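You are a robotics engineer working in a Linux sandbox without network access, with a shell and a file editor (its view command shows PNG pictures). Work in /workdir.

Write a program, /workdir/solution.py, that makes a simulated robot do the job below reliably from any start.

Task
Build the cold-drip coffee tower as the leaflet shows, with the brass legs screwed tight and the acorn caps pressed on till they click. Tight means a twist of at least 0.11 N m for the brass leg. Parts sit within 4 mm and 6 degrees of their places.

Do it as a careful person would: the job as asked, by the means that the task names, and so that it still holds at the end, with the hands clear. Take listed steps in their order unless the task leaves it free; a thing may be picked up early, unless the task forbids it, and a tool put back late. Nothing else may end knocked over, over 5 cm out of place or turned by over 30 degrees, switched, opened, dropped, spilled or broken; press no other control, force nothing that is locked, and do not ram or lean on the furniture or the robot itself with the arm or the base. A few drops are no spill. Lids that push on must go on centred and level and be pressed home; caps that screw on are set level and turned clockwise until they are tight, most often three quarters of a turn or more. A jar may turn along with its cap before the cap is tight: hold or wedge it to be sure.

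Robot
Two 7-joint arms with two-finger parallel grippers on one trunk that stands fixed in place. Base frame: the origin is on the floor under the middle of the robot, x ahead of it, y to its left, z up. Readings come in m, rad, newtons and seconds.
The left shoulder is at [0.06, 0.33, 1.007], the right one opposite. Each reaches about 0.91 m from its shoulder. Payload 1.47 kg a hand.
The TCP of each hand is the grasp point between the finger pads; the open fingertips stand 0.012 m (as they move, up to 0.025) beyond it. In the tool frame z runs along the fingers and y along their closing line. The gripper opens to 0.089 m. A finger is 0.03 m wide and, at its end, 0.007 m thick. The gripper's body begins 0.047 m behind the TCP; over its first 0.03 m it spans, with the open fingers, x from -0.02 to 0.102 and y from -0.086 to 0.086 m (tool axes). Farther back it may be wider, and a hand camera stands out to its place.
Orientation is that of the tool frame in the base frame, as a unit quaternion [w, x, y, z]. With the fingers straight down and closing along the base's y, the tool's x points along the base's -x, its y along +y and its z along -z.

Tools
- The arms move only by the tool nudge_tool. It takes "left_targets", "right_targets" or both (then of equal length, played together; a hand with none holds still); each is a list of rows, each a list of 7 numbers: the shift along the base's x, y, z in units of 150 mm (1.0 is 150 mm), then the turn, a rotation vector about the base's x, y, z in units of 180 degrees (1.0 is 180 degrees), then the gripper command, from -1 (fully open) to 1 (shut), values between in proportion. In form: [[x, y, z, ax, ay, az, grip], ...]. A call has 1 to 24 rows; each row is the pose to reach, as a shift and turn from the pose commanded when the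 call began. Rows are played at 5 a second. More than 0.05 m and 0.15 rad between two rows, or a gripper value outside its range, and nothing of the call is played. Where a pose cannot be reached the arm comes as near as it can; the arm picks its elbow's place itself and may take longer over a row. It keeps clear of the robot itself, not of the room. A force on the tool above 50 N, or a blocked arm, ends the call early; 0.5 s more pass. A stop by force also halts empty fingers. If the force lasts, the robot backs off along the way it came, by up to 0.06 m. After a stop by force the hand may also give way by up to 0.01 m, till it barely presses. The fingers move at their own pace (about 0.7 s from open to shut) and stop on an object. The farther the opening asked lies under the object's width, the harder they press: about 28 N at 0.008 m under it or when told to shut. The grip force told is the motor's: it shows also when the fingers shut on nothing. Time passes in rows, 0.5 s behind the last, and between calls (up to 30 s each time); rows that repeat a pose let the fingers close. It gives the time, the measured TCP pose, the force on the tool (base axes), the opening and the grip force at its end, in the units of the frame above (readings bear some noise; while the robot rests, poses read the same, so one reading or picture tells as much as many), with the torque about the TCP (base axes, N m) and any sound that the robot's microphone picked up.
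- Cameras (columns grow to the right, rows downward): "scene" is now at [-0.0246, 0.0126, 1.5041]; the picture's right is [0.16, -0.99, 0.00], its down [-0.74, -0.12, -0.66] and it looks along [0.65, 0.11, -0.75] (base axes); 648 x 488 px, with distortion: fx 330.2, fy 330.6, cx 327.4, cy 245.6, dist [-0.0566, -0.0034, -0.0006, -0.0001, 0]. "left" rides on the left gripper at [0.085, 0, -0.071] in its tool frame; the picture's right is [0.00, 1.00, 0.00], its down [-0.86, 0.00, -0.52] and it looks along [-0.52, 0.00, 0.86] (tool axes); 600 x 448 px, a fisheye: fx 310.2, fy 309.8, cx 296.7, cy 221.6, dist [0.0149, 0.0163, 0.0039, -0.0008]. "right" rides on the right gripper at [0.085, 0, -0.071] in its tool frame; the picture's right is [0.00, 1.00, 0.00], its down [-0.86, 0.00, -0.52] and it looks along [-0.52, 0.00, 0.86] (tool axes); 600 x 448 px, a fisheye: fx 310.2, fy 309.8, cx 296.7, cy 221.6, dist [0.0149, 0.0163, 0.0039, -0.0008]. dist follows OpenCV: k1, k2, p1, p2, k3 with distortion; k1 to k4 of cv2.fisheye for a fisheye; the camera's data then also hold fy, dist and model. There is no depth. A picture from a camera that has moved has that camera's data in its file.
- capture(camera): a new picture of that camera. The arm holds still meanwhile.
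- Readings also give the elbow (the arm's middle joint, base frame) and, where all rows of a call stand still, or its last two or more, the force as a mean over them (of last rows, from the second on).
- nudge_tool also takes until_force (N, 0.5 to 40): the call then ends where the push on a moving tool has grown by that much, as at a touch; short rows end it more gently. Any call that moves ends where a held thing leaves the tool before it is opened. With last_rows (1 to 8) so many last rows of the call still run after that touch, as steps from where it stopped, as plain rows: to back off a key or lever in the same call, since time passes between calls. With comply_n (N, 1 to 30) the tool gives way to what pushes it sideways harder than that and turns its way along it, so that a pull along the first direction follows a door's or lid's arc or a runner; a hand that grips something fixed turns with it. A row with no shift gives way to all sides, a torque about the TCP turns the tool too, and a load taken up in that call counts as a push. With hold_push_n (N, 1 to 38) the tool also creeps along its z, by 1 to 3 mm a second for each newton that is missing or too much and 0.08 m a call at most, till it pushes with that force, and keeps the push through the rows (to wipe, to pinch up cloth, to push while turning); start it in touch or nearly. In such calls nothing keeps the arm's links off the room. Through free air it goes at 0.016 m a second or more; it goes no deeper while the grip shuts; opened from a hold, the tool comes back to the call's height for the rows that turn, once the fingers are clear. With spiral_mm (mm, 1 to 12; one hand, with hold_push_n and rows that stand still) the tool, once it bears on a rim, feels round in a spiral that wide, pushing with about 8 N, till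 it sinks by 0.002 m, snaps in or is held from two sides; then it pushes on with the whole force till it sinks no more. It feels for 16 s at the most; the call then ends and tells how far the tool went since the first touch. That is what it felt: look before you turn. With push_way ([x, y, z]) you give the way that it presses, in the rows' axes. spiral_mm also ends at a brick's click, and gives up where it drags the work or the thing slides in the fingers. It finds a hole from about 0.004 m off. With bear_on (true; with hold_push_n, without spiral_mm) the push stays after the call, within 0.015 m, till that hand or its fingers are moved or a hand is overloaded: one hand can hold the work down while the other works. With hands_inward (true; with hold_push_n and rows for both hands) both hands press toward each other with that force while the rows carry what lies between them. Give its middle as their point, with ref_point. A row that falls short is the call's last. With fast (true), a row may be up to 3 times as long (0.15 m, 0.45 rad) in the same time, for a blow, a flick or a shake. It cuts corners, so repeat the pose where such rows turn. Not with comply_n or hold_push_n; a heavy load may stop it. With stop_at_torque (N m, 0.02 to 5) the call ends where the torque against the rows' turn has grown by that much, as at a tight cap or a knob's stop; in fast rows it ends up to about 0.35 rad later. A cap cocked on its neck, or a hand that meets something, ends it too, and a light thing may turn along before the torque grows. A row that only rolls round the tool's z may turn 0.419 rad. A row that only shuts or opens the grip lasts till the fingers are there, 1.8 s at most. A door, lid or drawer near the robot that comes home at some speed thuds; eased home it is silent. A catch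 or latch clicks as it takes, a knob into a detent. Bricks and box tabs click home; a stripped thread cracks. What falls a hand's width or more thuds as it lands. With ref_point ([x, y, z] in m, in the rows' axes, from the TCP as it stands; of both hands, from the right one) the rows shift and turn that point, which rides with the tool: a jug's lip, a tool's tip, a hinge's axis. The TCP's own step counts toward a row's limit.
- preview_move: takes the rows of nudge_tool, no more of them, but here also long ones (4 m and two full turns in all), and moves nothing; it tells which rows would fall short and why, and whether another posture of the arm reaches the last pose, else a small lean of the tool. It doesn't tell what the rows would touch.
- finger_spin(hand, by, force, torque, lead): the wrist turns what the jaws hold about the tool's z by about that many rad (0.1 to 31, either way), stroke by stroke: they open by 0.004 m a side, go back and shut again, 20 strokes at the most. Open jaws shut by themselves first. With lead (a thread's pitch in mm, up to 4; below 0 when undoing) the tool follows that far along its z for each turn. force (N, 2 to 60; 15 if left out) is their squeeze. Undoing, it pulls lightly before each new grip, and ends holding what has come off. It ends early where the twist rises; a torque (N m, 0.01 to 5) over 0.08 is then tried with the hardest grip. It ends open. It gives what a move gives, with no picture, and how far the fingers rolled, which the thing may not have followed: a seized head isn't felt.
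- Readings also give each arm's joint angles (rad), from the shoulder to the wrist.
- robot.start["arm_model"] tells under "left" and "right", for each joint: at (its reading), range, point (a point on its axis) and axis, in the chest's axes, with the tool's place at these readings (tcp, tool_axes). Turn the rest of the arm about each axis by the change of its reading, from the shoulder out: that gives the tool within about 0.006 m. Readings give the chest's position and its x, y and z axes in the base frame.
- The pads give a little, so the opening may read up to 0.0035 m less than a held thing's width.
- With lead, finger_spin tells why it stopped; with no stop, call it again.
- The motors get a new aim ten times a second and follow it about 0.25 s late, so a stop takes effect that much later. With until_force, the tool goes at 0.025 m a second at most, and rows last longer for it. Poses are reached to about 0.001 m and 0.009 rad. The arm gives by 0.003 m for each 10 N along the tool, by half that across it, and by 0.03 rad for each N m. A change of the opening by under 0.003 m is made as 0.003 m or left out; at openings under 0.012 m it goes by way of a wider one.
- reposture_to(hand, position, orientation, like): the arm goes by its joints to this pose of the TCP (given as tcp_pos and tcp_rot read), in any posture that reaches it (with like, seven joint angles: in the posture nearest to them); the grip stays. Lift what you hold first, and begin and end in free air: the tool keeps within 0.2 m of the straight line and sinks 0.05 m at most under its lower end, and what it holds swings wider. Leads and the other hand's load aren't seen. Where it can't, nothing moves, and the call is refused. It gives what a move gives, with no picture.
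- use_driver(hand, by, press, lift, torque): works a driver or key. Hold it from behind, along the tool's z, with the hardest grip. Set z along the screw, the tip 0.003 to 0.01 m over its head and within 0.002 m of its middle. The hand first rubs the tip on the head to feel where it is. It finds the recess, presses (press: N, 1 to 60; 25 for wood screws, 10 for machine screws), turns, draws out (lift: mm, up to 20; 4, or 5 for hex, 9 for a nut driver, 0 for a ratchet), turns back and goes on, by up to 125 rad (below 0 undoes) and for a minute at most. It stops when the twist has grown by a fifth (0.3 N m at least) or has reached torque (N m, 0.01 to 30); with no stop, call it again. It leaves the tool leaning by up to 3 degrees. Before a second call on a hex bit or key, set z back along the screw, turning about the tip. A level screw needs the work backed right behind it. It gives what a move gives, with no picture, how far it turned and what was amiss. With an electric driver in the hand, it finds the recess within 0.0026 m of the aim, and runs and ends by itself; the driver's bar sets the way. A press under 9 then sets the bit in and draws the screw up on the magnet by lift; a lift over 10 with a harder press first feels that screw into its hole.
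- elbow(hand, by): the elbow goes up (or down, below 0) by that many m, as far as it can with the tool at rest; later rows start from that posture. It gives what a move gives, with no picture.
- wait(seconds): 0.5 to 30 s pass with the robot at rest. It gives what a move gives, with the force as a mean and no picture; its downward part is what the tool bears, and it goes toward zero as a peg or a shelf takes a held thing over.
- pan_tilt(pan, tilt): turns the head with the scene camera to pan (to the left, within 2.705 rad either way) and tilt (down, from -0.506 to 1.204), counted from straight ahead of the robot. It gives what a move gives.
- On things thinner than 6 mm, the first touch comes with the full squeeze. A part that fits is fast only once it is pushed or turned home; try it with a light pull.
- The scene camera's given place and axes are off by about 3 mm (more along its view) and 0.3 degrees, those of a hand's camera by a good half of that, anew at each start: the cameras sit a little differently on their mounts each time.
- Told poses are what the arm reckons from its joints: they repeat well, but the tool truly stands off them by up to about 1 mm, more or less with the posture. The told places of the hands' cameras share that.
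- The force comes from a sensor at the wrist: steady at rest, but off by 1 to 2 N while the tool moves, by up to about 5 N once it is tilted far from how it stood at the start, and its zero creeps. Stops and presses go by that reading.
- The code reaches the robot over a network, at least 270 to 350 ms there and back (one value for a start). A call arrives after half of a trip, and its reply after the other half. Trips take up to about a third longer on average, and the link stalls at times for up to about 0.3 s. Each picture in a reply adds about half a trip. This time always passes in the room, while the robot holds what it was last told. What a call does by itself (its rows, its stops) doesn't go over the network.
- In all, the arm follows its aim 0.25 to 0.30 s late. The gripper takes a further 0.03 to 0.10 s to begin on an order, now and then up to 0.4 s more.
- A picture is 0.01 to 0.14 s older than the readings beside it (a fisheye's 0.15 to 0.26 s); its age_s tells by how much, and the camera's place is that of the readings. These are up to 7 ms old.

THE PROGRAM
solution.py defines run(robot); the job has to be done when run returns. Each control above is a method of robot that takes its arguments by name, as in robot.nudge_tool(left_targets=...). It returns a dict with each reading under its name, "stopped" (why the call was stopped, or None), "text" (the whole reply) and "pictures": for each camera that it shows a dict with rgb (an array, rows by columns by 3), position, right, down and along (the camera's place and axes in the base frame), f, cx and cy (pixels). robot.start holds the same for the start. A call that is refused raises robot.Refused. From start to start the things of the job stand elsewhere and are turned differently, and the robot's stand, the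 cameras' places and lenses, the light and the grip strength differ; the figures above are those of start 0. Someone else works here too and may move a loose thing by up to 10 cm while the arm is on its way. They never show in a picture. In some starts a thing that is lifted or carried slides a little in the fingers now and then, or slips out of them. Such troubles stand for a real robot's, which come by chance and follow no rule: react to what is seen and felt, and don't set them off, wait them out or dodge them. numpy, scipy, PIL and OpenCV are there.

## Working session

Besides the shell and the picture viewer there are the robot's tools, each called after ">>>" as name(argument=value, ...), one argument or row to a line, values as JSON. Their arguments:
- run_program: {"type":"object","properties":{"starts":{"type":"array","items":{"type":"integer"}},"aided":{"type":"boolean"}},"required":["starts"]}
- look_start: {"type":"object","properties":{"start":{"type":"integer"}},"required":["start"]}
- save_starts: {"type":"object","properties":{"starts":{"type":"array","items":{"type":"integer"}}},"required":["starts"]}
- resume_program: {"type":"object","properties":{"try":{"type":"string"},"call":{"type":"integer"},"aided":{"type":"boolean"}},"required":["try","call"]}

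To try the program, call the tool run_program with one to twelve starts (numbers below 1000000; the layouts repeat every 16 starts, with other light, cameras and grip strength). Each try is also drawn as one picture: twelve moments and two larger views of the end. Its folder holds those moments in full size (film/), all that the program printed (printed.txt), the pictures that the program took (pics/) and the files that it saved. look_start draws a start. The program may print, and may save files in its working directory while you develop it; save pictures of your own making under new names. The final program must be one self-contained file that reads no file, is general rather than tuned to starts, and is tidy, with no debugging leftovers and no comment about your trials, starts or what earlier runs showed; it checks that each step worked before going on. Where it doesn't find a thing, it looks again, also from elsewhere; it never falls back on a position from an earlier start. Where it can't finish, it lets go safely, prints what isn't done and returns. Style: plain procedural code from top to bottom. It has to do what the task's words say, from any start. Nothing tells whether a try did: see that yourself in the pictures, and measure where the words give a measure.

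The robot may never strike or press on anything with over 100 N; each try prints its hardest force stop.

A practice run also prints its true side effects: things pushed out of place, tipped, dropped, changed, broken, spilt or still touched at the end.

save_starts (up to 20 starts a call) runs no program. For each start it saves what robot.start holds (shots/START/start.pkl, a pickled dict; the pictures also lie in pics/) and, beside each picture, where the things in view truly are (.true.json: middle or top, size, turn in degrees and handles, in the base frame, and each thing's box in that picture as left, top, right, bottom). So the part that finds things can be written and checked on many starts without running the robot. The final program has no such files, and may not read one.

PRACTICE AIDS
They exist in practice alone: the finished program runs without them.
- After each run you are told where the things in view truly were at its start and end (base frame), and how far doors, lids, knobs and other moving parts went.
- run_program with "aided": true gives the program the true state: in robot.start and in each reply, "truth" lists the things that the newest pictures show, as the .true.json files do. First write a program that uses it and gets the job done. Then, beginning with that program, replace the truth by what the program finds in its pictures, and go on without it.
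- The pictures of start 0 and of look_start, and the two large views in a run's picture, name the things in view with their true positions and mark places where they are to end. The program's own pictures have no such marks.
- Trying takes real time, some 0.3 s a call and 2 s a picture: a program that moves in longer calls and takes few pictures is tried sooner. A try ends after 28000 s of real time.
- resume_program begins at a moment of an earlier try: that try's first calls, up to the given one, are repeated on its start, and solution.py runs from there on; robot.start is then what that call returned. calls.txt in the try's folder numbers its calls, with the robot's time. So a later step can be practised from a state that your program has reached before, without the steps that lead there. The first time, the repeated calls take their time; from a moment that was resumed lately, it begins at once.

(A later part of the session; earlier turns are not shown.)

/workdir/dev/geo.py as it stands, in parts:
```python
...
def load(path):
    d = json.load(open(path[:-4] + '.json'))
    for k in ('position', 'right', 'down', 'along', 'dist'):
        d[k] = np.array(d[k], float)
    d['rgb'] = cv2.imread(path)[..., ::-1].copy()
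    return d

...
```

>>> run_program(
  starts=[0,1],
  aided=true,
)

```text
start 0: the program ran to its end; ended at 40 s after 26 calls; force stops 0; side effects: none; picture: runs/009_start0/film.png
truly, at the start (base frame, m): coffee tower base middle [0.63, 0.106, 0.77], turned -114.0 degrees; wide-hole shelf middle [0.526, 0.47, 0.785], turned -100.0 degrees; narrow-hole shelf middle [0.688, 0.442, 0.785], turned -100.0 degrees; black post middle [0.459, -0.145, 0.819], turned -76.0 degrees; black post middle [0.537, -0.125, 0.819], turned -76.0 degrees; black post middle [0.614, -0.106, 0.819], turned -76.0 degrees; black post middle [0.692, -0.086, 0.819], turned -76.0 degrees; cold brew carafe middle [0.508, -0.316, 0.801], turned -76.0 degrees; grounds cup middle [0.617, -0.299, 0.795], turned -76.0 degrees; stem filter middle [0.592, -0.227, 0.802], turned 55.0 degrees; drip tank middle [0.73, -0.257, 0.811], turned -76.0 degrees; drip tank lid middle [0.669, -0.168, 0.777], turned -76.0 degrees; brass leg middle [0.466, 0.343, 0.832], turned -100.0 degrees; brass leg middle [0.544, 0.329, 0.832], turned -100.0 degrees; brass leg middle [0.623, 0.315, 0.832], turned -100.0 degrees; brass leg middle [0.702, 0.302, 0.832], turned -100.0 degrees
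truly, at the end (base frame, m): coffee tower base middle [0.55, 0.141, 0.77], turned -114.0 degrees; wide-hole shelf middle [0.526, 0.47, 0.785], turned -100.0 degrees; narrow-hole shelf middle [0.688, 0.442, 0.785], turned -100.0 degrees; black post middle [0.459, -0.145, 0.819], turned -76.0 degrees; black post middle [0.537, -0.125, 0.819], turned -76.0 degrees; black post middle [0.614, -0.106, 0.819], turned -76.0 degrees; black post middle [0.692, -0.086, 0.819], turned -76.0 degrees; cold brew carafe middle [0.508, -0.316, 0.801], turned -76.0 degrees; grounds cup middle [0.617, -0.299, 0.795], turned -76.0 degrees; stem filter middle [0.592, -0.227, 0.802], turned 55.0 degrees; drip tank middle [0.73, -0.257, 0.811], turned -76.0 degrees; drip tank lid middle [0.669, -0.168, 0.777], turned -76.0 degrees; brass leg middle [0.466, 0.343, 0.832], turned -100.0 degrees; brass leg middle [0.544, 0.329, 0.832], turned -100.0 degrees; brass leg middle [0.623, 0.315, 0.832], turned -100.0 degrees; brass leg middle [0.702, 0.302, 0.832], turned -100.0 degrees
 0.2, 0.0] T[-0.03, 0.03, 0.0] gap88.8 g0.1 J[0.7, -0.5, -0.2, 2.1, -0.1, 1.5, -1.0]  
  4   12.9 nudge r p[450.6, -350.5, 1049.7] F[0.2, -0.3, 0.8] T[0.06, 0.02, 0.02] gap88.8 g0.1 J[0.3, -0.3, -0.3, 2.1, -0.1, 1.3, 0.0]  
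  6   16.8 nudge l p[721.3, 66.1, 950.8] F[-0.3, 0.0, 0.0] T[0.01, -0.05, 0.01] gap70.0 g0.0 J[0.3, 0.6, 0.1, 1.3, -0.1, 0.9, -0.0]  
  7   18.8 nudge l p[722.0, 65.0, 781.1] F[-0.5, -0.1, 0.0] T[0.02, -0.07, 0.03] gap70.0 g0.0 J[0.3, 0.9, 0.1, 1.4, -0.1, 0.6, -0.0]  
  8   20.4 nudge l p[712.0, 69.4, 782.2] F[2.4, -1.3, -0.6] T[0.03, -0.06, -0.03] gap69.6 g0.1 J[0.3, 0.8, 0.1, 1.5, -0.1, 0.5, -0.0]  
       coffee tower base [0.63, 0.106] [0.755, 0.786] yaw -114.0 tilt 0
 10   22.5 nudge l p[704.1, 72.7, 786.1] F[8.5, -4.1, 1.0] T[-0.01, -0.09, 0.01] gap69.6 g0.0 J[0.3, 0.8, 0.1, 1.6, -0.1, 0.5, 0.0]  
       coffee tower base [0.623, 0.109] [0.755, 0.786] yaw -114.0 tilt 0
 12   24.6 nudge l p[694.7, 76.7, 789.1] F[9.3, -4.8, 3.3] T[-0.01, -0.11, 0.04] gap70.0 g0.1 J[0.3, 0.7, 0.1, 1.6, -0.1, 0.5, 0.0]  
       coffee tower base [0.615, 0.113] [0.755, 0.786] yaw -114.0 tilt 0
 14   26.7 nudge l p[684.8, 81.5, 791.0] F[10.7, -5.0, 4.7] T[-0.07, -0.2, 0.03] gap70.0 g0.2 J[0.3, 0.7, 0.1, 1.7, -0.1, 0.4, 0.0]  
       coffee tower base [0.605, 0.117] [0.755, 0.786] yaw -114.0 tilt 0
 16   28.8 nudge l p[674.3, 86.2, 792.8] F[11.2, -5.4, 6.5] T[-0.02, -0.12, 0.07] gap70.0 g0.1 J[0.3, 0.7, 0.1, 1.7, -0.1, 0.4, 0.0]  
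       coffee tower base [0.596, 0.121] [0.755, 0.786] yaw -114.0 tilt 0
 18   30.9 nudge l p[664.7, 90.6, 794.1] F[11.6, -5.4, 9.8] T[0.06, -0.31, -0.09] gap70.4 g0.7 J[0.3, 0.6, 0.1, 1.8, -0.1, 0.4, 0.0]  
       coffee tower base [0.586, 0.125] [0.755, 0.786] yaw -114.0 tilt 0
 20   33.0 nudge l p[654.0, 95.4, 795.3] F[12.0, -5.2, 10.4] T[0.0, -0.15, 0.0] gap70.4 g0.6 J[0.3, 0.6, 0.1, 1.9, -0.1, 0.4, 0.0]  
       coffee tower base [0.576, 0.13] [0.755, 0.786] yaw -114.0 tilt 0
 22   35.1 nudge l p[644.3, 99.5, 796.4] F[13.5, -6.3, 10.2] T[-0.05, -0.22, 0.04] gap70.4 g1.4 J[0.3, 0.6, 0.1, 1.9, -0.1, 0.3, 0.0]  
       coffee tower base [0.567, 0.134] [0.755, 0.786] yaw -114.0 tilt 0
 24   37.2 nudge l p[633.8, 104.3, 796.6] F[13.4, -6.0, 10.8] T[-0.07, -0.15, 0.02] gap70.4 g1.3 J[0.3, 0.5, 0.1, 2.0, -0.1, 0.3, -0.0]  
       coffee tower base [0.556, 0.138] [0.755, 0.786] yaw -114.0 tilt 0
 26   39.9 nudge l p[631.4, 104.2, 880.6] F[-0.4, -0.1, -0.1] T[0.02, -0.07, 0.03] gap70.0 g0.0 J[0.3, 0.4, 0.1, 1.9, -0.0, 0.6, -0.0]

start 1: the program crashed; ended at 17 s after 6 calls; force stops 0; side effects: none; picture: runs/009_start1/film.png
truly, at the start (base frame, m): coffee tower base middle [0.716, 0.062, 0.77], turned 80.0 degrees; wide-hole shelf middle [0.613, 0.387, 0.785], turned -82.0 degrees; narrow-hole shelf middle [0.776, 0.408, 0.785], turned -82.0 degrees; black post middle [0.56, -0.18, 0.819], turned -81.0 degrees; black post middle [0.639, -0.168, 0.819], turned -81.0 degrees; black post middle [0.718, -0.156, 0.819], turned -81.0 degrees; black post middle [0.797, -0.144, 0.819], turned -81.0 degrees; cold brew carafe middle [0.591, -0.355, 0.801], turned -81.0 degrees; grounds cup middle [0.702, -0.349, 0.795], turned -81.0 degrees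; stem filter middle [0.691, -0.257, 0.802], turned -101.0 degrees; drip tank middle [0.818, -0.318, 0.811], turned -81.0 degrees; drip tank lid middle [0.767, -0.224, 0.777], turned -81.0 degrees; brass leg middle [0.594, 0.247, 0.832], turned -82.0 degrees; brass leg middle [0.673, 0.257, 0.832], turned -82.0 degrees; brass leg middle [0.752, 0.268, 0.832], turned -82.0 degrees; brass leg middle [0.832, 0.278, 0.832], turned -82.0 degrees
truly, at the end (base frame, m): coffee tower base middle [0.716, 0.062, 0.77], turned 80.0 degrees; wide-hole shelf middle [0.613, 0.387, 0.785], turned -82.0 degrees; narrow-hole shelf middle [0.776, 0.408, 0.785], turned -82.0 degrees; black post middle [0.56, -0.18, 0.819], turned -81.0 degrees; black post middle [0.639, -0.168, 0.819], turned -81.0 degrees; black post middle [0.718, -0.156, 0.819], turned -81.0 degrees; black post middle [0.797, -0.144, 0.819], turned -81.0 degrees; cold brew carafe middle [0.591, -0.355, 0.801], turned -81.0 degrees; grounds cup middle [0.702, -0.349, 0.795], turned -81.0 degrees; stem filter middle [0.691, -0.257, 0.802], turned -101.0 degrees; drip tank middle [0.818, -0.318, 0.811], turned -81.0 degrees; drip tank lid middle [0.767, -0.224, 0.777], turned -81.0 degrees; brass leg middle [0.594, 0.247, 0.832], turned -82.0 degrees; brass leg middle [0.673, 0.257, 0.832], turned -82.0 degrees; brass leg middle [0.752, 0.268, 0.832], turned -82.0 degrees; brass leg middle [0.832, 0.278, 0.832], turned -82.0 degrees
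  1    3.1 nudge l p[380.2, 94.0, 1102.2] F[-0.1, 0.1, -0.1] T[-0.01, -0.01, -0.01] gap88.8 g0.0 J[0.7, -0.3, -0.0, 1.9, -0.0, 1.5, -0.9]  
  2    6.3 nudge l p[450.0, 299.8, 1049.6] F[0.1, -0.1, -0.3] T[0.01, 0.01, -0.01] gap88.8 g0.0 J[0.3, -0.3, -0.2, 2.1, -0.0, 1.3, 0.1]  
  3    9.7 nudge r p[386.2, -254.6, 1064.3] F[-0.1, 0.1, 0.0] T[0.0, -0.01, 0.0] gap88.8 g0.0 J[0.9, -0.6, -0.5, 2.2, -0.3, 1.4, -1.1]  
  4   12.9 nudge r p[450.4, -350.2, 1049.6] F[0.1, 0.1, 0.4] T[-0.01, 0.01, 0.0] gap88.8 g0.2 J[0.5, -0.3, -0.5, 2.1, -0.2, 1.3, 0.1]  
  6   16.4 nudge l p[778.6, 69.8, 959.0] F[0.0, 0.2, -0.2] T[-0.03, -0.01, -0.02] gap70.1 g0.0 J[0.4, 1.1, -0.1, 0.4, 0.0, 1.3, 0.2]  ['left hand out of reach, approached as far as the arm can: row 10 (row 10: the arm is stretched; short by 0.003 m and 0.0 rad)']
Traceback (most recent call last):
  File "solution.py", line 260, in run
    go(h,[*p,0.95],R,gap=0.07); go(h,[*p,0.760+low(0.07,0.3)],R,hold=2)
    ~~^^^^^^^^^^^^^^^^^^^^^^^^
  File "solution.py", line 107, in go
    if 'out of reach' in r['text']: raise RuntimeError('reach')
                                    ^^^^^^^^^^^^^^^^^^^^^^^^^^^
RuntimeError: reach
```

```bash
mkdir -p /workdir/src; cd /workdir/src; cat > a_cam.py <<'E'
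"""Builds the cold-drip coffee tower of the leaflet with both arms.

Lengths are in metres and angles in radians, in the robot's base frame. The
place of a part is [x, y, z of its foot, yaw].
"""
import cv2
import numpy as np
from scipy.optimize import least_squares
from scipy.spatial.transform import Rotation

UP = np.array([0.0, 0.0, 1.0])


# ---------------------------------------------------------------- geometry

def wrap(angle, period=2 * np.pi):
    return (angle + period / 2) % period - period / 2


def direction(angle):
    return np.array([np.cos(angle), np.sin(angle)])


def turned(xy, angle):
    c, s = np.cos(angle), np.sin(angle)
    return np.array([c * xy[0] - s * xy[1], s * xy[0] + c * xy[1]])


def apart(a, b):
    """Distance in the horizontal plane."""
    return float(np.hypot(a[0] - b[0], a[1] - b[1]))


def project(view, points):
    """Pixels at which a view shows points of the base frame."""
    q = (points - view['position']) @ view['axes'].T
    k = view['dist']
    if view['model'] == 'fisheye':
        r = np.hypot(q[..., 0], q[..., 1]) + 1e-9
        t = np.arctan2(r, q[..., 2])
        t2 = np.minimum(t * t, 2.5)
        s = t * (1 + t2 * (k[0] + t2 * (k[1] + t2 * (k[2] + t2 * k[3])))) / r
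        x, y = q[..., 0] * s, q[..., 1] * s
    else:
        depth = np.maximum(q[..., 2], 1e-3)
        a, b = q[..., 0] / depth, q[..., 1] / depth
        r2 = np.minimum(a * a + b * b, 3.0)
        s = 1 + r2 * (k[0] + r2 * (k[1] + r2 * k[4]))
        x = a * s + 2 * k[2] * a * b + k[3] * (r2 + 2 * a * a)
        y = b * s + k[2] * (r2 + 2 * b * b) + 2 * k[3] * a * b
    return np.stack([view['f'] * x + view['cx'], view['fy'] * y + view['cy']], -1)


def sample(image, pixels):
    """Bilinear values of an image at an array of pixels; zero outside it."""
    flat = pixels.reshape(-1, 2).astype(np.float32)
    grid = np.pad(flat, ((0, -len(flat) % 1024), (0, 0))).reshape(-1, 1024, 2)
    values = cv2.remap(image, grid, None, cv2.INTER_LINEAR)
    values = values.reshape(-1, *image.shape[2:])[:len(flat)]
    return values.reshape(*pixels.shape[:-1], *image.shape[2:])


def remounted(view, error):
    """The view with its camera shifted and turned in its own axes."""
    axes = Rotation.from_rotvec(error[3:]).as_matrix().T @ view['axes']
    return {**view, 'position': view['position'] + error[:3] @ view['axes'], 'axes': axes}

E
cat > b_vis.py <<'E'

# ------------------------------------------------------------- edge models
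# A model is an array of short edge pieces, each a pair of points
# (x, y, z, u, v, w): x, y, z in the part's own axes, and an offset from there
# that faces the camera: u level towards it, v level across, w up in the picture.

def pieces(points):
    points = np.asarray(points, float)
    return np.stack([points[:-1], points[1:]], 1)


def rim(radius, z, at=(0, 0), arc=(-180, 180), count=None):
    """A level circle; the arc is counted in degrees from the side nearest the camera."""
    count = count or int(np.clip(radius * 1300, 12, 48) * (arc[1] - arc[0]) / 360)
    return pieces([[*at, z, radius * np.cos(a), radius * np.sin(a), 0]
                   for a in np.radians(np.linspace(*arc, count + 1))])


def flanks(radius, low, high, at=(0, 0)):
    """Both outlines of an upright cylinder."""
    heights = np.linspace(low, high, max(3, int((high - low) / 0.006) + 1))
    return np.vstack([pieces([[*at, z, 0, v, 0] for z in heights]) for v in (-radius, radius)])


def dome(radius, z):
    """The upper outline of a ball."""
    return pieces([[0, 0, z, 0, radius * np.cos(a), radius * np.sin(a)]
                   for a in np.linspace(0, np.pi, 13)])


def oblong(half_x, half_y, z, count=14):
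    corners = np.array([[1, 1], [-1, 1], [-1, -1], [1, -1], [1, 1]]) * [half_x, half_y]
    return np.vstack([pieces([[*(a + (b - a) * t), z, 0, 0, 0] for t in np.linspace(0.03, 0.97, count + 1)])
                      for a, b in zip(corners[:-1], corners[1:])])


def placed(model, at, z):
    return model + [at[0], at[1], z, 0, 0, 0]


def outline(view, model, places, lean=0.0):
    """Middles and unit normals, in the picture, of a model's pieces at each of the places."""
    places = np.atleast_2d(places)[:, :, None, None]
    x, y, z, u, v, w = np.moveaxis(model, -1, 0)
    c, s = np.cos(places[:, 3]), np.sin(places[:, 3])
    px, py, pz = places[:, 0] + c * x - s * y, places[:, 1] + s * x + c * y, places[:, 2] + z
    dx, dy, dz = view['position'][0] - px, view['position'][1] - py, view['position'][2] - pz
    level = np.hypot(dx, dy) + 1e-9
    dx, dy, far = dx / level, dy / level, np.hypot(level, dz)
    u = u - w * dz / far
    points = np.stack([px + u * dx - v * dy, py + u * dy + v * dx, pz + w * level / far], -1)
    pixels = project(view, points)
    along = pixels[:, :, 1] - pixels[:, :, 0]
    along /= np.linalg.norm(along, axis=-1, keepdims=True) + 1e-9
    return pixels.mean(2), np.stack([-along[..., 1], along[..., 0]], -1)


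# ------------------------------------------------------------------ seeing

def prepare(picture, clear=None):
    """A picture with its colour gradients and a field of edge directions."""
    image = np.sqrt(picture['rgb'].astype(np.float32) + 8)
    image = cv2.GaussianBlur(image * (11 / np.percentile(image, 70)), (0, 0), 0.7)
    gx = cv2.Sobel(image, cv2.CV_32F, 1, 0, scale=1 / 8)
    gy = cv2.Sobel(image, cv2.CV_32F, 0, 1, scale=1 / 8)
    xx, yy, xy = (gx * gx).sum(2), (gy * gy).sum(2), (gx * gy).sum(2)
    if clear is None:
        clear = np.ones(xx.shape, np.float32)
    field = np.dstack([xx - yy, 2 * xy]) * (clear / (xx + yy + FAINT ** 2))[..., None]
    return {**picture, 'axes': np.array([picture['right'], picture['down'], picture['along']]),
            'gx': gx, 'gy': gy, 'field': field, 'clear': clear}


FAINT = 0.3


def match(views, model, places, blur=0.0):
    """How well the edges of the views agree with a model at each place, up to 1."""
    places = np.atleast_2d(places)
    total, seen = np.zeros(len(places)), np.zeros(len(places))
    for view in views:
        field = cv2.GaussianBlur(view['field'], (0, 0), blur) if blur else view['field']
        image = np.dstack([field, view['clear']])
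        for i in range(0, len(places), 2000):
            middle, n = outline(view, model, places[i:i + 2000])
            f = sample(image, middle)
            total[i:i + 2000] += (f[..., 0] * (n[..., 0] ** 2 - n[..., 1] ** 2)
                                  + f[..., 1] * 2 * n[..., 0] * n[..., 1]).sum(1)
            seen[i:i + 2000] += f[..., 2].sum(1)
    return total / np.maximum(seen, 0.55 * len(model) * len(views) ** 0.5)


def nearest_edges(view, model, place, reach):
    """For each piece, the edge pixel that lies across from it, its normal and a weight."""
    middle, normal = (a[0] for a in outline(view, model, place))
    steps = np.arange(-reach, reach + 0.01, 0.25)
    pixels = middle[:, None] + steps[None, :, None] * normal[:, None]
    gx, gy = sample(view['gx'], pixels), sample(view['gy'], pixels)
    nx, ny = normal[:, 0, None, None], normal[:, 1, None, None]
    across = np.linalg.norm(gx * nx + gy * ny, axis=-1)
    along = np.linalg.norm(gy * nx - gx * ny, axis=-1)
    smooth = cv2.GaussianBlur(across, (9, 1), 1.6, borderType=cv2.BORDER_REPLICATE)
    inner = smooth[:, 1:-1]
    peak = (inner > smooth[:, :-2]) & (inner >= smooth[:, 2:]) & (across > 1.5 * along)[:, 1:-1]
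    merit = peak * np.sqrt(inner) * np.exp(-0.7 * (steps[1:-1] / reach) ** 2)
    rows, best = np.arange(len(model)), merit.argmax(1) + 1
    before, top, after = (smooth[rows, best + k] for k in (-1, 0, 1))
    offset = steps[best] + 0.125 * np.clip((after - before) / (2 * top - before - after + 1e-9), -1, 1)
    weight = (merit.max(1) > 0) * top ** 2 / (top ** 2 + FAINT ** 2) * (sample(view['clear'], middle) > 0.99)
    return middle + offset[:, None] * normal, normal, weight


def fit_edges(scene, start, spread, reaches=(4, 2.5, 1.5)):
    """Fits parameters to edges. scene(parameters) lists (view, model, place); spread is their prior."""
    start, spread = np.array(start, float), np.array(spread, float)
    steps = np.zeros(len(start))
    for reach in reaches:
        edges = [nearest_edges(*item, reach) for item in scene(start + steps * spread)]

        def misfit(trial):
            gaps = [((outline(*item)[0][0] - point) * normal).sum(1) * np.sqrt(weight)
                    for item, (point, normal, weight) in zip(scene(start + trial * spread), edges)]
            return np.concatenate(gaps + [0.5 * trial])

        steps = least_squares(misfit, steps, loss='cauchy', f_scale=0.3 * reach, max_nfev=12).x
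    return start + steps * spread


def refine(views, model, place, spread=(0.005, 0.005, 0, 0), **options):
    """The place near the given one that fits best, and its match."""
    place = fit_edges(lambda p: [(view, model, p) for view in views], place, spread, **options)
    return place, float(match(views, model, place)[0])


def grid_around(place, radius, step):
    line = np.arange(-int(radius / step), int(radius / step) + 1) * step
    x, y = np.meshgrid(line, line)
    inside = x * x + y * y <= radius * radius * 1.01
    return np.asarray(place, float) + np.stack([x[inside], y[inside], 0 * x[inside], 0 * x[inside]], 1)


def search(views, model, around, radius, count=1, spacing=0.012):
    """The best places of a model within a radius, as (place, match), best first."""
    distance = min(np.linalg.norm(view['position'] - around[:3] - model[..., 2].mean() * UP) for view in views)
    step = np.clip(distance / 110, 0.001, 0.004)
    places = grid_around(around, radius, step)
    scores = match(views, model, places, blur=1.3)
    found = []
    for _ in range(count + 3):
        best = places[scores.argmax()]
        scores[np.hypot(*(places - best)[:, :2].T) < spacing] = -1
        near = grid_around(best, 1.5 * step, step / 3)
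        found.append(refine(views, model, near[match(views, model, near).argmax()], reaches=(2, 1.5)))
        if scores.max() < 0:
            break
    found.sort(key=lambda item: -item[1])
    kept = []
    for place, score in found:
        if all(apart(place, other) > spacing for other, _ in kept):
            kept.append((place, score))
    return kept[:count]

E
cd ../dev; cat > vt.py <<'E'
import sys, json, glob, os
exec(open('/workdir/src/a_cam.py').read()); exec(open('/workdir/src/b_vis.py').read())
def loadpic(path):
    d = json.load(open(path[:-4] + '.json'))
    for k in ('position', 'right', 'down', 'along', 'dist'): d[k] = np.array(d[k], float)
    d['rgb'] = cv2.imread(path)[..., ::-1].copy()
    return d
def draw(view, items, zoom=4, pad=12, size=None):
    ms=[outline(view,m,p) for m,p in items]
    allp=np.vstack([m[0][0] for m in ms]); H,W=view['rgb'].shape[:2]
    lo=np.maximum(allp.min(0)-pad,0).astype(int); hi=np.minimum(allp.max(0)+pad,[W,H]).astype(int)
    if size:
        c=(lo+hi)/2; half=max(hi-lo)/2; zoom=size/(2*half); lo=c-half
        im=cv2.warpAffine(view['rgb'],np.array([[zoom,0,-lo[0]*zoom],[0,zoom,-lo[1]*zoom]]),(size,size),flags=cv2.INTER_CUBIC)
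    else:
        im=cv2.warpAffine(view['rgb'],np.array([[zoom,0,-lo[0]*zoom],[0,zoom,-lo[1]*zoom]],float),tuple(((hi-lo)*zoom).astype(int)),flags=cv2.INTER_CUBIC)
    for (mid,n),col in zip(ms,[(255,0,255),(0,255,0),(0,255,255),(255,255,0)]*20):
        for p in mid[0]: cv2.circle(im,tuple(np.round((p-lo)*zoom*16).astype(int)),18,col,-1,cv2.LINE_AA,4)
    return im
def sheet(ims,cols,path='/workdir/v/a.png'):
    h=max(i.shape[0] for i in ims); w=max(i.shape[1] for i in ims)
    ims=[np.pad(i,((0,h-i.shape[0]),(0,w-i.shape[1]),(0,0))) for i in ims]
    while len(ims)%cols: ims.append(ims[0]*0)
    cv2.imwrite(path,np.vstack([np.hstack(ims[i:i+cols]) for i in range(0,len(ims),cols)])[...,::-1])
E
cd ..; ls runs/008_start0/pics | grep png | grep -v scene | tr '\n' ' ' | sed 's/.png//g'; python3 - <<'E'
import cv2,numpy as np,glob
fs=['runs/004_start0/pics/023_left.png','runs/008_start0/pics/034_left.png']
a=cv2.imread(fs[0]); b=cv2.imread('runs/004_start0/pics/075_right.png')
ims=[cv2.imread(f).astype(np.float32) for f in sorted(glob.glob('runs/004_start0/pics/*_left.png'))]
m=np.median(ims,0).astype(np.uint8)
m=cv2.resize((255*(m/255.)**0.55).astype(np.uint8)[220:],None,fx=2.6,fy=2.6,interpolation=cv2.INTER_CUBIC)
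cv2.imwrite('v/a.png',m)
E
```

```text
000_left 000_right 011_left 014_left 017_left 022_left 027_left 034_left 037_left 042_left 048_left 054_left 062_left 067_left 070_left 076_left 081_left 088_left 095_left 106_left 110_left 113_left 118_left 123_left 132_left 141_left 148_left 153_left 156_left 160_left 165_left 173_left 183_left 187_left 190_left 194_left 199_left 206_left 214_left 222_left 228_right 231_right 235_right 241_right 246_right 252_left 255_left 259_left 265_left 268_left 273_left 279_right 282_right 286_right 291_right 297_right 303_right 305_right 309_right 314_right 318_right 323_right 330_right 333_right 337_right 342_right 348_right 352_right 355_right 359_right 364_right 370_right 374_right 377_right 381_right 386_right 389_right 397_right 401_right 404_right 408_right 413_right 419_right 
```

View /workdir/v/a.png

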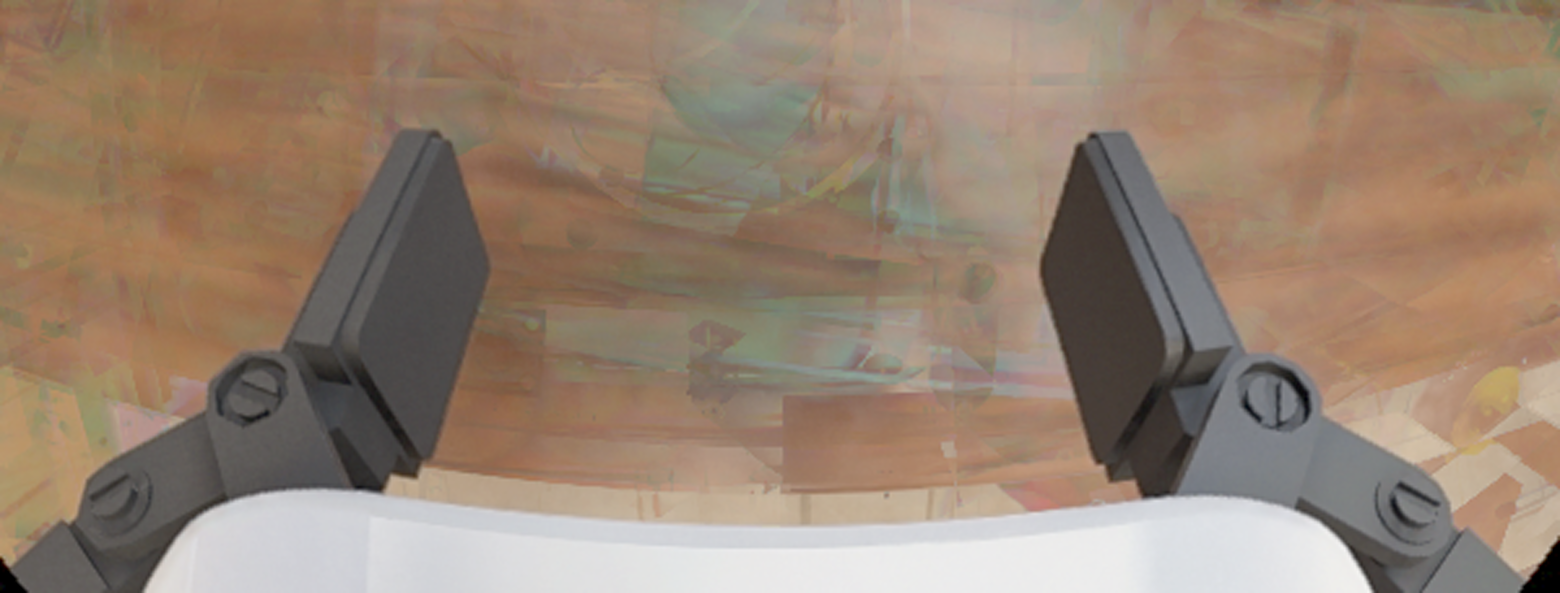

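```bash
cd /workdir; ls; ls dev src runs; cat src/a_cam.py; cat src/b_vis.py; cat dev/vt.py
```

```text
dev
pics
runs
shots
solution.py
src
start0
v
dev:
geo.py
m1.py
m2.py
m3.py
m4.py
mech.py
mot.py
vt.py

runs:
002_start0
003_start0
004_start0
005_start0
006_start0
007_start0
008_start0
009_start0
009_start1

src:
a_cam.py
b_vis.py
"""Builds the cold-drip coffee tower of the leaflet with both arms.

Lengths are in metres and angles in radians, in the robot's base frame. The
place of a part is [x, y, z of its foot, yaw].
"""
import cv2
import numpy as np
from scipy.optimize import least_squares
from scipy.spatial.transform import Rotation

UP = np.array([0.0, 0.0, 1.0])


# ---------------------------------------------------------------- geometry

def wrap(angle, period=2 * np.pi):
    return (angle + period / 2) % period - period / 2


def direction(angle):
    return np.array([np.cos(angle), np.sin(angle)])


def turned(xy, angle):
    c, s = np.cos(angle), np.sin(angle)
    return np.array([c * xy[0] - s * xy[1], s * xy[0] + c * xy[1]])


def apart(a, b):
    """Distance in the horizontal plane."""
    return float(np.hypot(a[0] - b[0], a[1] - b[1]))


def project(view, points):
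    """Pixels at which a view shows points of the base frame."""
    q = (points - view['position']) @ view['axes'].T
    k = view['dist']
    if view['model'] == 'fisheye':
        r = np.hypot(q[..., 0], q[..., 1]) + 1e-9
        t = np.arctan2(r, q[..., 2])
        t2 = np.minimum(t * t, 2.5)
        s = t * (1 + t2 * (k[0] + t2 * (k[1] + t2 * (k[2] + t2 * k[3])))) / r
        x, y = q[..., 0] * s, q[..., 1] * s
    else:
        depth = np.maximum(q[..., 2], 1e-3)
        a, b = q[..., 0] / depth, q[..., 1] / depth
        r2 = np.minimum(a * a + b * b, 3.0)
        s = 1 + r2 * (k[0] + r2 * (k[1] + r2 * k[4]))
        x = a * s + 2 * k[2] * a * b + k[3] * (r2 + 2 * a * a)
        y = b * s + k[2] * (r2 + 2 * b * b) + 2 * k[3] * a * b
    return np.stack([view['f'] * x + view['cx'], view['fy'] * y + view['cy']], -1)


def sample(image, pixels):
    """Bilinear values of an image at an array of pixels; zero outside it."""
    flat = pixels.reshape(-1, 2).astype(np.float32)
    grid = np.pad(flat, ((0, -len(flat) % 1024), (0, 0))).reshape(-1, 1024, 2)
    values = cv2.remap(image, grid, None, cv2.INTER_LINEAR)
    values = values.reshape(-1, *image.shape[2:])[:len(flat)]
    return values.reshape(*pixels.shape[:-1], *image.shape[2:])


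def remounted(view, error):
    """The view with its camera shifted and turned in its own axes."""
    axes = Rotation.from_rotvec(error[3:]).as_matrix().T @ view['axes']
    return {**view, 'position': view['position'] + error[:3] @ view['axes'], 'axes': axes}


# ------------------------------------------------------------- edge models
# A model is an array of short edge pieces, each a pair of points
# (x, y, z, u, v, w): x, y, z in the part's own axes, and an offset from there
# that faces the camera: u level towards it, v level across, w up in the picture.

def pieces(points):
    points = np.asarray(points, float)
    return np.stack([points[:-1], points[1:]], 1)


def rim(radius, z, at=(0, 0), arc=(-180, 180), count=None):
    """A level circle; the arc is counted in degrees from the side nearest the camera."""
    count = count or int(np.clip(radius * 1300, 12, 48) * (arc[1] - arc[0]) / 360)
    return pieces([[*at, z, radius * np.cos(a), radius * np.sin(a), 0]
                   for a in np.radians(np.linspace(*arc, count + 1))])


def flanks(radius, low, high, at=(0, 0)):
    """Both outlines of an upright cylinder."""
    heights = np.linspace(low, high, max(3, int((high - low) / 0.006) + 1))
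    return np.vstack([pieces([[*at, z, 0, v, 0] for z in heights]) for v in (-radius, radius)])


def dome(radius, z):
    """The upper outline of a ball."""
    return pieces([[0, 0, z, 0, radius * np.cos(a), radius * np.sin(a)]
                   for a in np.linspace(0, np.pi, 13)])


def oblong(half_x, half_y, z, count=14):
    corners = np.array([[1, 1], [-1, 1], [-1, -1], [1, -1], [1, 1]]) * [half_x, half_y]
    return np.vstack([pieces([[*(a + (b - a) * t), z, 0, 0, 0] for t in np.linspace(0.03, 0.97, count + 1)])
                      for a, b in zip(corners[:-1], corners[1:])])


def placed(model, at, z):
    return model + [at[0], at[1], z, 0, 0, 0]


def outline(view, model, places, lean=0.0):
    """Middles and unit normals, in the picture, of a model's pieces at each of the places."""
    places = np.atleast_2d(places)[:, :, None, None]
    x, y, z, u, v, w = np.moveaxis(model, -1, 0)
    c, s = np.cos(places[:, 3]), np.sin(places[:, 3])
    px, py, pz = places[:, 0] + c * x - s * y, places[:, 1] + s * x + c * y, places[:, 2] + z
    dx, dy, dz = view['position'][0] - px, view['position'][1] - py, view['position'][2] - pz
    level = np.hypot(dx, dy) + 1e-9
    dx, dy, far = dx / level, dy / level, np.hypot(level, dz)
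    u = u - w * dz / far
    points = np.stack([px + u * dx - v * dy, py + u * dy + v * dx, pz + w * level / far], -1)
    pixels = project(view, points)
    along = pixels[:, :, 1] - pixels[:, :, 0]
    along /= np.linalg.norm(along, axis=-1, keepdims=True) + 1e-9
    return pixels.mean(2), np.stack([-along[..., 1], along[..., 0]], -1)


# ------------------------------------------------------------------ seeing

def prepare(picture, clear=None):
    """A picture with its colour gradients and a field of edge directions."""
    image = np.sqrt(picture['rgb'].astype(np.float32) + 8)
    image = cv2.GaussianBlur(image * (11 / np.percentile(image, 70)), (0, 0), 0.7)
    gx = cv2.Sobel(image, cv2.CV_32F, 1, 0, scale=1 / 8)
    gy = cv2.Sobel(image, cv2.CV_32F, 0, 1, scale=1 / 8)
    xx, yy, xy = (gx * gx).sum(2), (gy * gy).sum(2), (gx * gy).sum(2)
    if clear is None:
        clear = np.ones(xx.shape, np.float32)
    field = np.dstack([xx - yy, 2 * xy]) * (clear / (xx + yy + FAINT ** 2))[..., None]
    return {**picture, 'axes': np.array([picture['right'], picture['down'], picture['along']]),
            'gx': gx, 'gy': gy, 'field': field, 'clear': clear}


FAINT = 0.3


def match(views, model, places, blur=0.0):
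    """How well the edges of the views agree with a model at each place, up to 1."""
    places = np.atleast_2d(places)
    total, seen = np.zeros(len(places)), np.zeros(len(places))
    for view in views:
        field = cv2.GaussianBlur(view['field'], (0, 0), blur) if blur else view['field']
        image = np.dstack([field, view['clear']])
        for i in range(0, len(places), 2000):
            middle, n = outline(view, model, places[i:i + 2000])
            f = sample(image, middle)
            total[i:i + 2000] += (f[..., 0] * (n[..., 0] ** 2 - n[..., 1] ** 2)
                                  + f[..., 1] * 2 * n[..., 0] * n[..., 1]).sum(1)
            seen[i:i + 2000] += f[..., 2].sum(1)
    return total / np.maximum(seen, 0.55 * len(model) * len(views) ** 0.5)


def nearest_edges(view, model, place, reach):
    """For each piece, the edge pixel that lies across from it, its normal and a weight."""
    middle, normal = (a[0] for a in outline(view, model, place))
    steps = np.arange(-reach, reach + 0.01, 0.25)
    pixels = middle[:, None] + steps[None, :, None] * normal[:, None]
    gx, gy = sample(view['gx'], pixels), sample(view['gy'], pixels)
    nx, ny = normal[:, 0, None, None], normal[:, 1, None, None]
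    across = np.linalg.norm(gx * nx + gy * ny, axis=-1)
    along = np.linalg.norm(gy * nx - gx * ny, axis=-1)
    smooth = cv2.GaussianBlur(across, (9, 1), 1.6, borderType=cv2.BORDER_REPLICATE)
    inner = smooth[:, 1:-1]
    peak = (inner > smooth[:, :-2]) & (inner >= smooth[:, 2:]) & (across > 1.5 * along)[:, 1:-1]
    merit = peak * np.sqrt(inner) * np.exp(-0.7 * (steps[1:-1] / reach) ** 2)
    rows, best = np.arange(len(model)), merit.argmax(1) + 1
    before, top, after = (smooth[rows, best + k] for k in (-1, 0, 1))
    offset = steps[best] + 0.125 * np.clip((after - before) / (2 * top - before - after + 1e-9), -1, 1)
    weight = (merit.max(1) > 0) * top ** 2 / (top ** 2 + FAINT ** 2) * (sample(view['clear'], middle) > 0.99)
    return middle + offset[:, None] * normal, normal, weight


def fit_edges(scene, start, spread, reaches=(4, 2.5, 1.5)):
    """Fits parameters to edges. scene(parameters) lists (view, model, place); spread is their prior."""
    start, spread = np.array(start, float), np.array(spread, float)
    steps = np.zeros(len(start))
    for reach in reaches:
        edges = [nearest_edges(*item, reach) for item in scene(start + steps * spread)]

        def misfit(trial):
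            gaps = [((outline(*item)[0][0] - point) * normal).sum(1) * np.sqrt(weight)
                    for item, (point, normal, weight) in zip(scene(start + trial * spread), edges)]
            return np.concatenate(gaps + [0.5 * trial])

        steps = least_squares(misfit, steps, loss='cauchy', f_scale=0.3 * reach, max_nfev=12).x
    return start + steps * spread


def refine(views, model, place, spread=(0.005, 0.005, 0, 0), **options):
    """The place near the given one that fits best, and its match."""
    place = fit_edges(lambda p: [(view, model, p) for view in views], place, spread, **options)
    return place, float(match(views, model, place)[0])


def grid_around(place, radius, step):
    line = np.arange(-int(radius / step), int(radius / step) + 1) * step
    x, y = np.meshgrid(line, line)
    inside = x * x + y * y <= radius * radius * 1.01
    return np.asarray(place, float) + np.stack([x[inside], y[inside], 0 * x[inside], 0 * x[inside]], 1)


def search(views, model, around, radius, count=1, spacing=0.012):
    """The best places of a model within a radius, as (place, match), best first."""
    distance = min(np.linalg.norm(view['position'] - around[:3] - model[..., 2].mean() * UP) for view in views)
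    step = np.clip(distance / 110, 0.001, 0.004)
    places = grid_around(around, radius, step)
    scores = match(views, model, places, blur=1.3)
    found = []
    for _ in range(count + 3):
        best = places[scores.argmax()]
        scores[np.hypot(*(places - best)[:, :2].T) < spacing] = -1
        near = grid_around(best, 1.5 * step, step / 3)
        found.append(refine(views, model, near[match(views, model, near).argmax()], reaches=(2, 1.5)))
        if scores.max() < 0:
            break
    found.sort(key=lambda item: -item[1])
    kept = []
    for place, score in found:
        if all(apart(place, other) > spacing for other, _ in kept):
            kept.append((place, score))
    return kept[:count]

import sys, json, glob, os
exec(open('/workdir/src/a_cam.py').read()); exec(open('/workdir/src/b_vis.py').read())
def loadpic(path):
    d = json.load(open(path[:-4] + '.json'))
    for k in ('position', 'right', 'down', 'along', 'dist'): d[k] = np.array(d[k], float)
    d['rgb'] = cv2.imread(path)[..., ::-1].copy()
    return d
def draw(view, items, zoom=4, pad=12, size=None):
    ms=[outline(view,m,p) for m,p in items]
    allp=np.vstack([m[0][0] for m in ms]); H,W=view['rgb'].shape[:2]
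    lo=np.maximum(allp.min(0)-pad,0).astype(int); hi=np.minimum(allp.max(0)+pad,[W,H]).astype(int)
    if size:
        c=(lo+hi)/2; half=max(hi-lo)/2; zoom=size/(2*half); lo=c-half
        im=cv2.warpAffine(view['rgb'],np.array([[zoom,0,-lo[0]*zoom],[0,zoom,-lo[1]*zoom]]),(size,size),flags=cv2.INTER_CUBIC)
    else:
        im=cv2.warpAffine(view['rgb'],np.array([[zoom,0,-lo[0]*zoom],[0,zoom,-lo[1]*zoom]],float),tuple(((hi-lo)*zoom).astype(int)),flags=cv2.INTER_CUBIC)
    for (mid,n),col in zip(ms,[(255,0,255),(0,255,0),(0,255,255),(255,255,0)]*20):
        for p in mid[0]: cv2.circle(im,tuple(np.round((p-lo)*zoom*16).astype(int)),18,col,-1,cv2.LINE_AA,4)
    return im
def sheet(ims,cols,path='/workdir/v/a.png'):
    h=max(i.shape[0] for i in ims); w=max(i.shape[1] for i in ims)
    ims=[np.pad(i,((0,h-i.shape[0]),(0,w-i.shape[1]),(0,0))) for i in ims]
    while len(ims)%cols: ims.append(ims[0]*0)
    cv2.imwrite(path,np.vstack([np.hstack(ims[i:i+cols]) for i in range(0,len(ims),cols)])[...,::-1])
```

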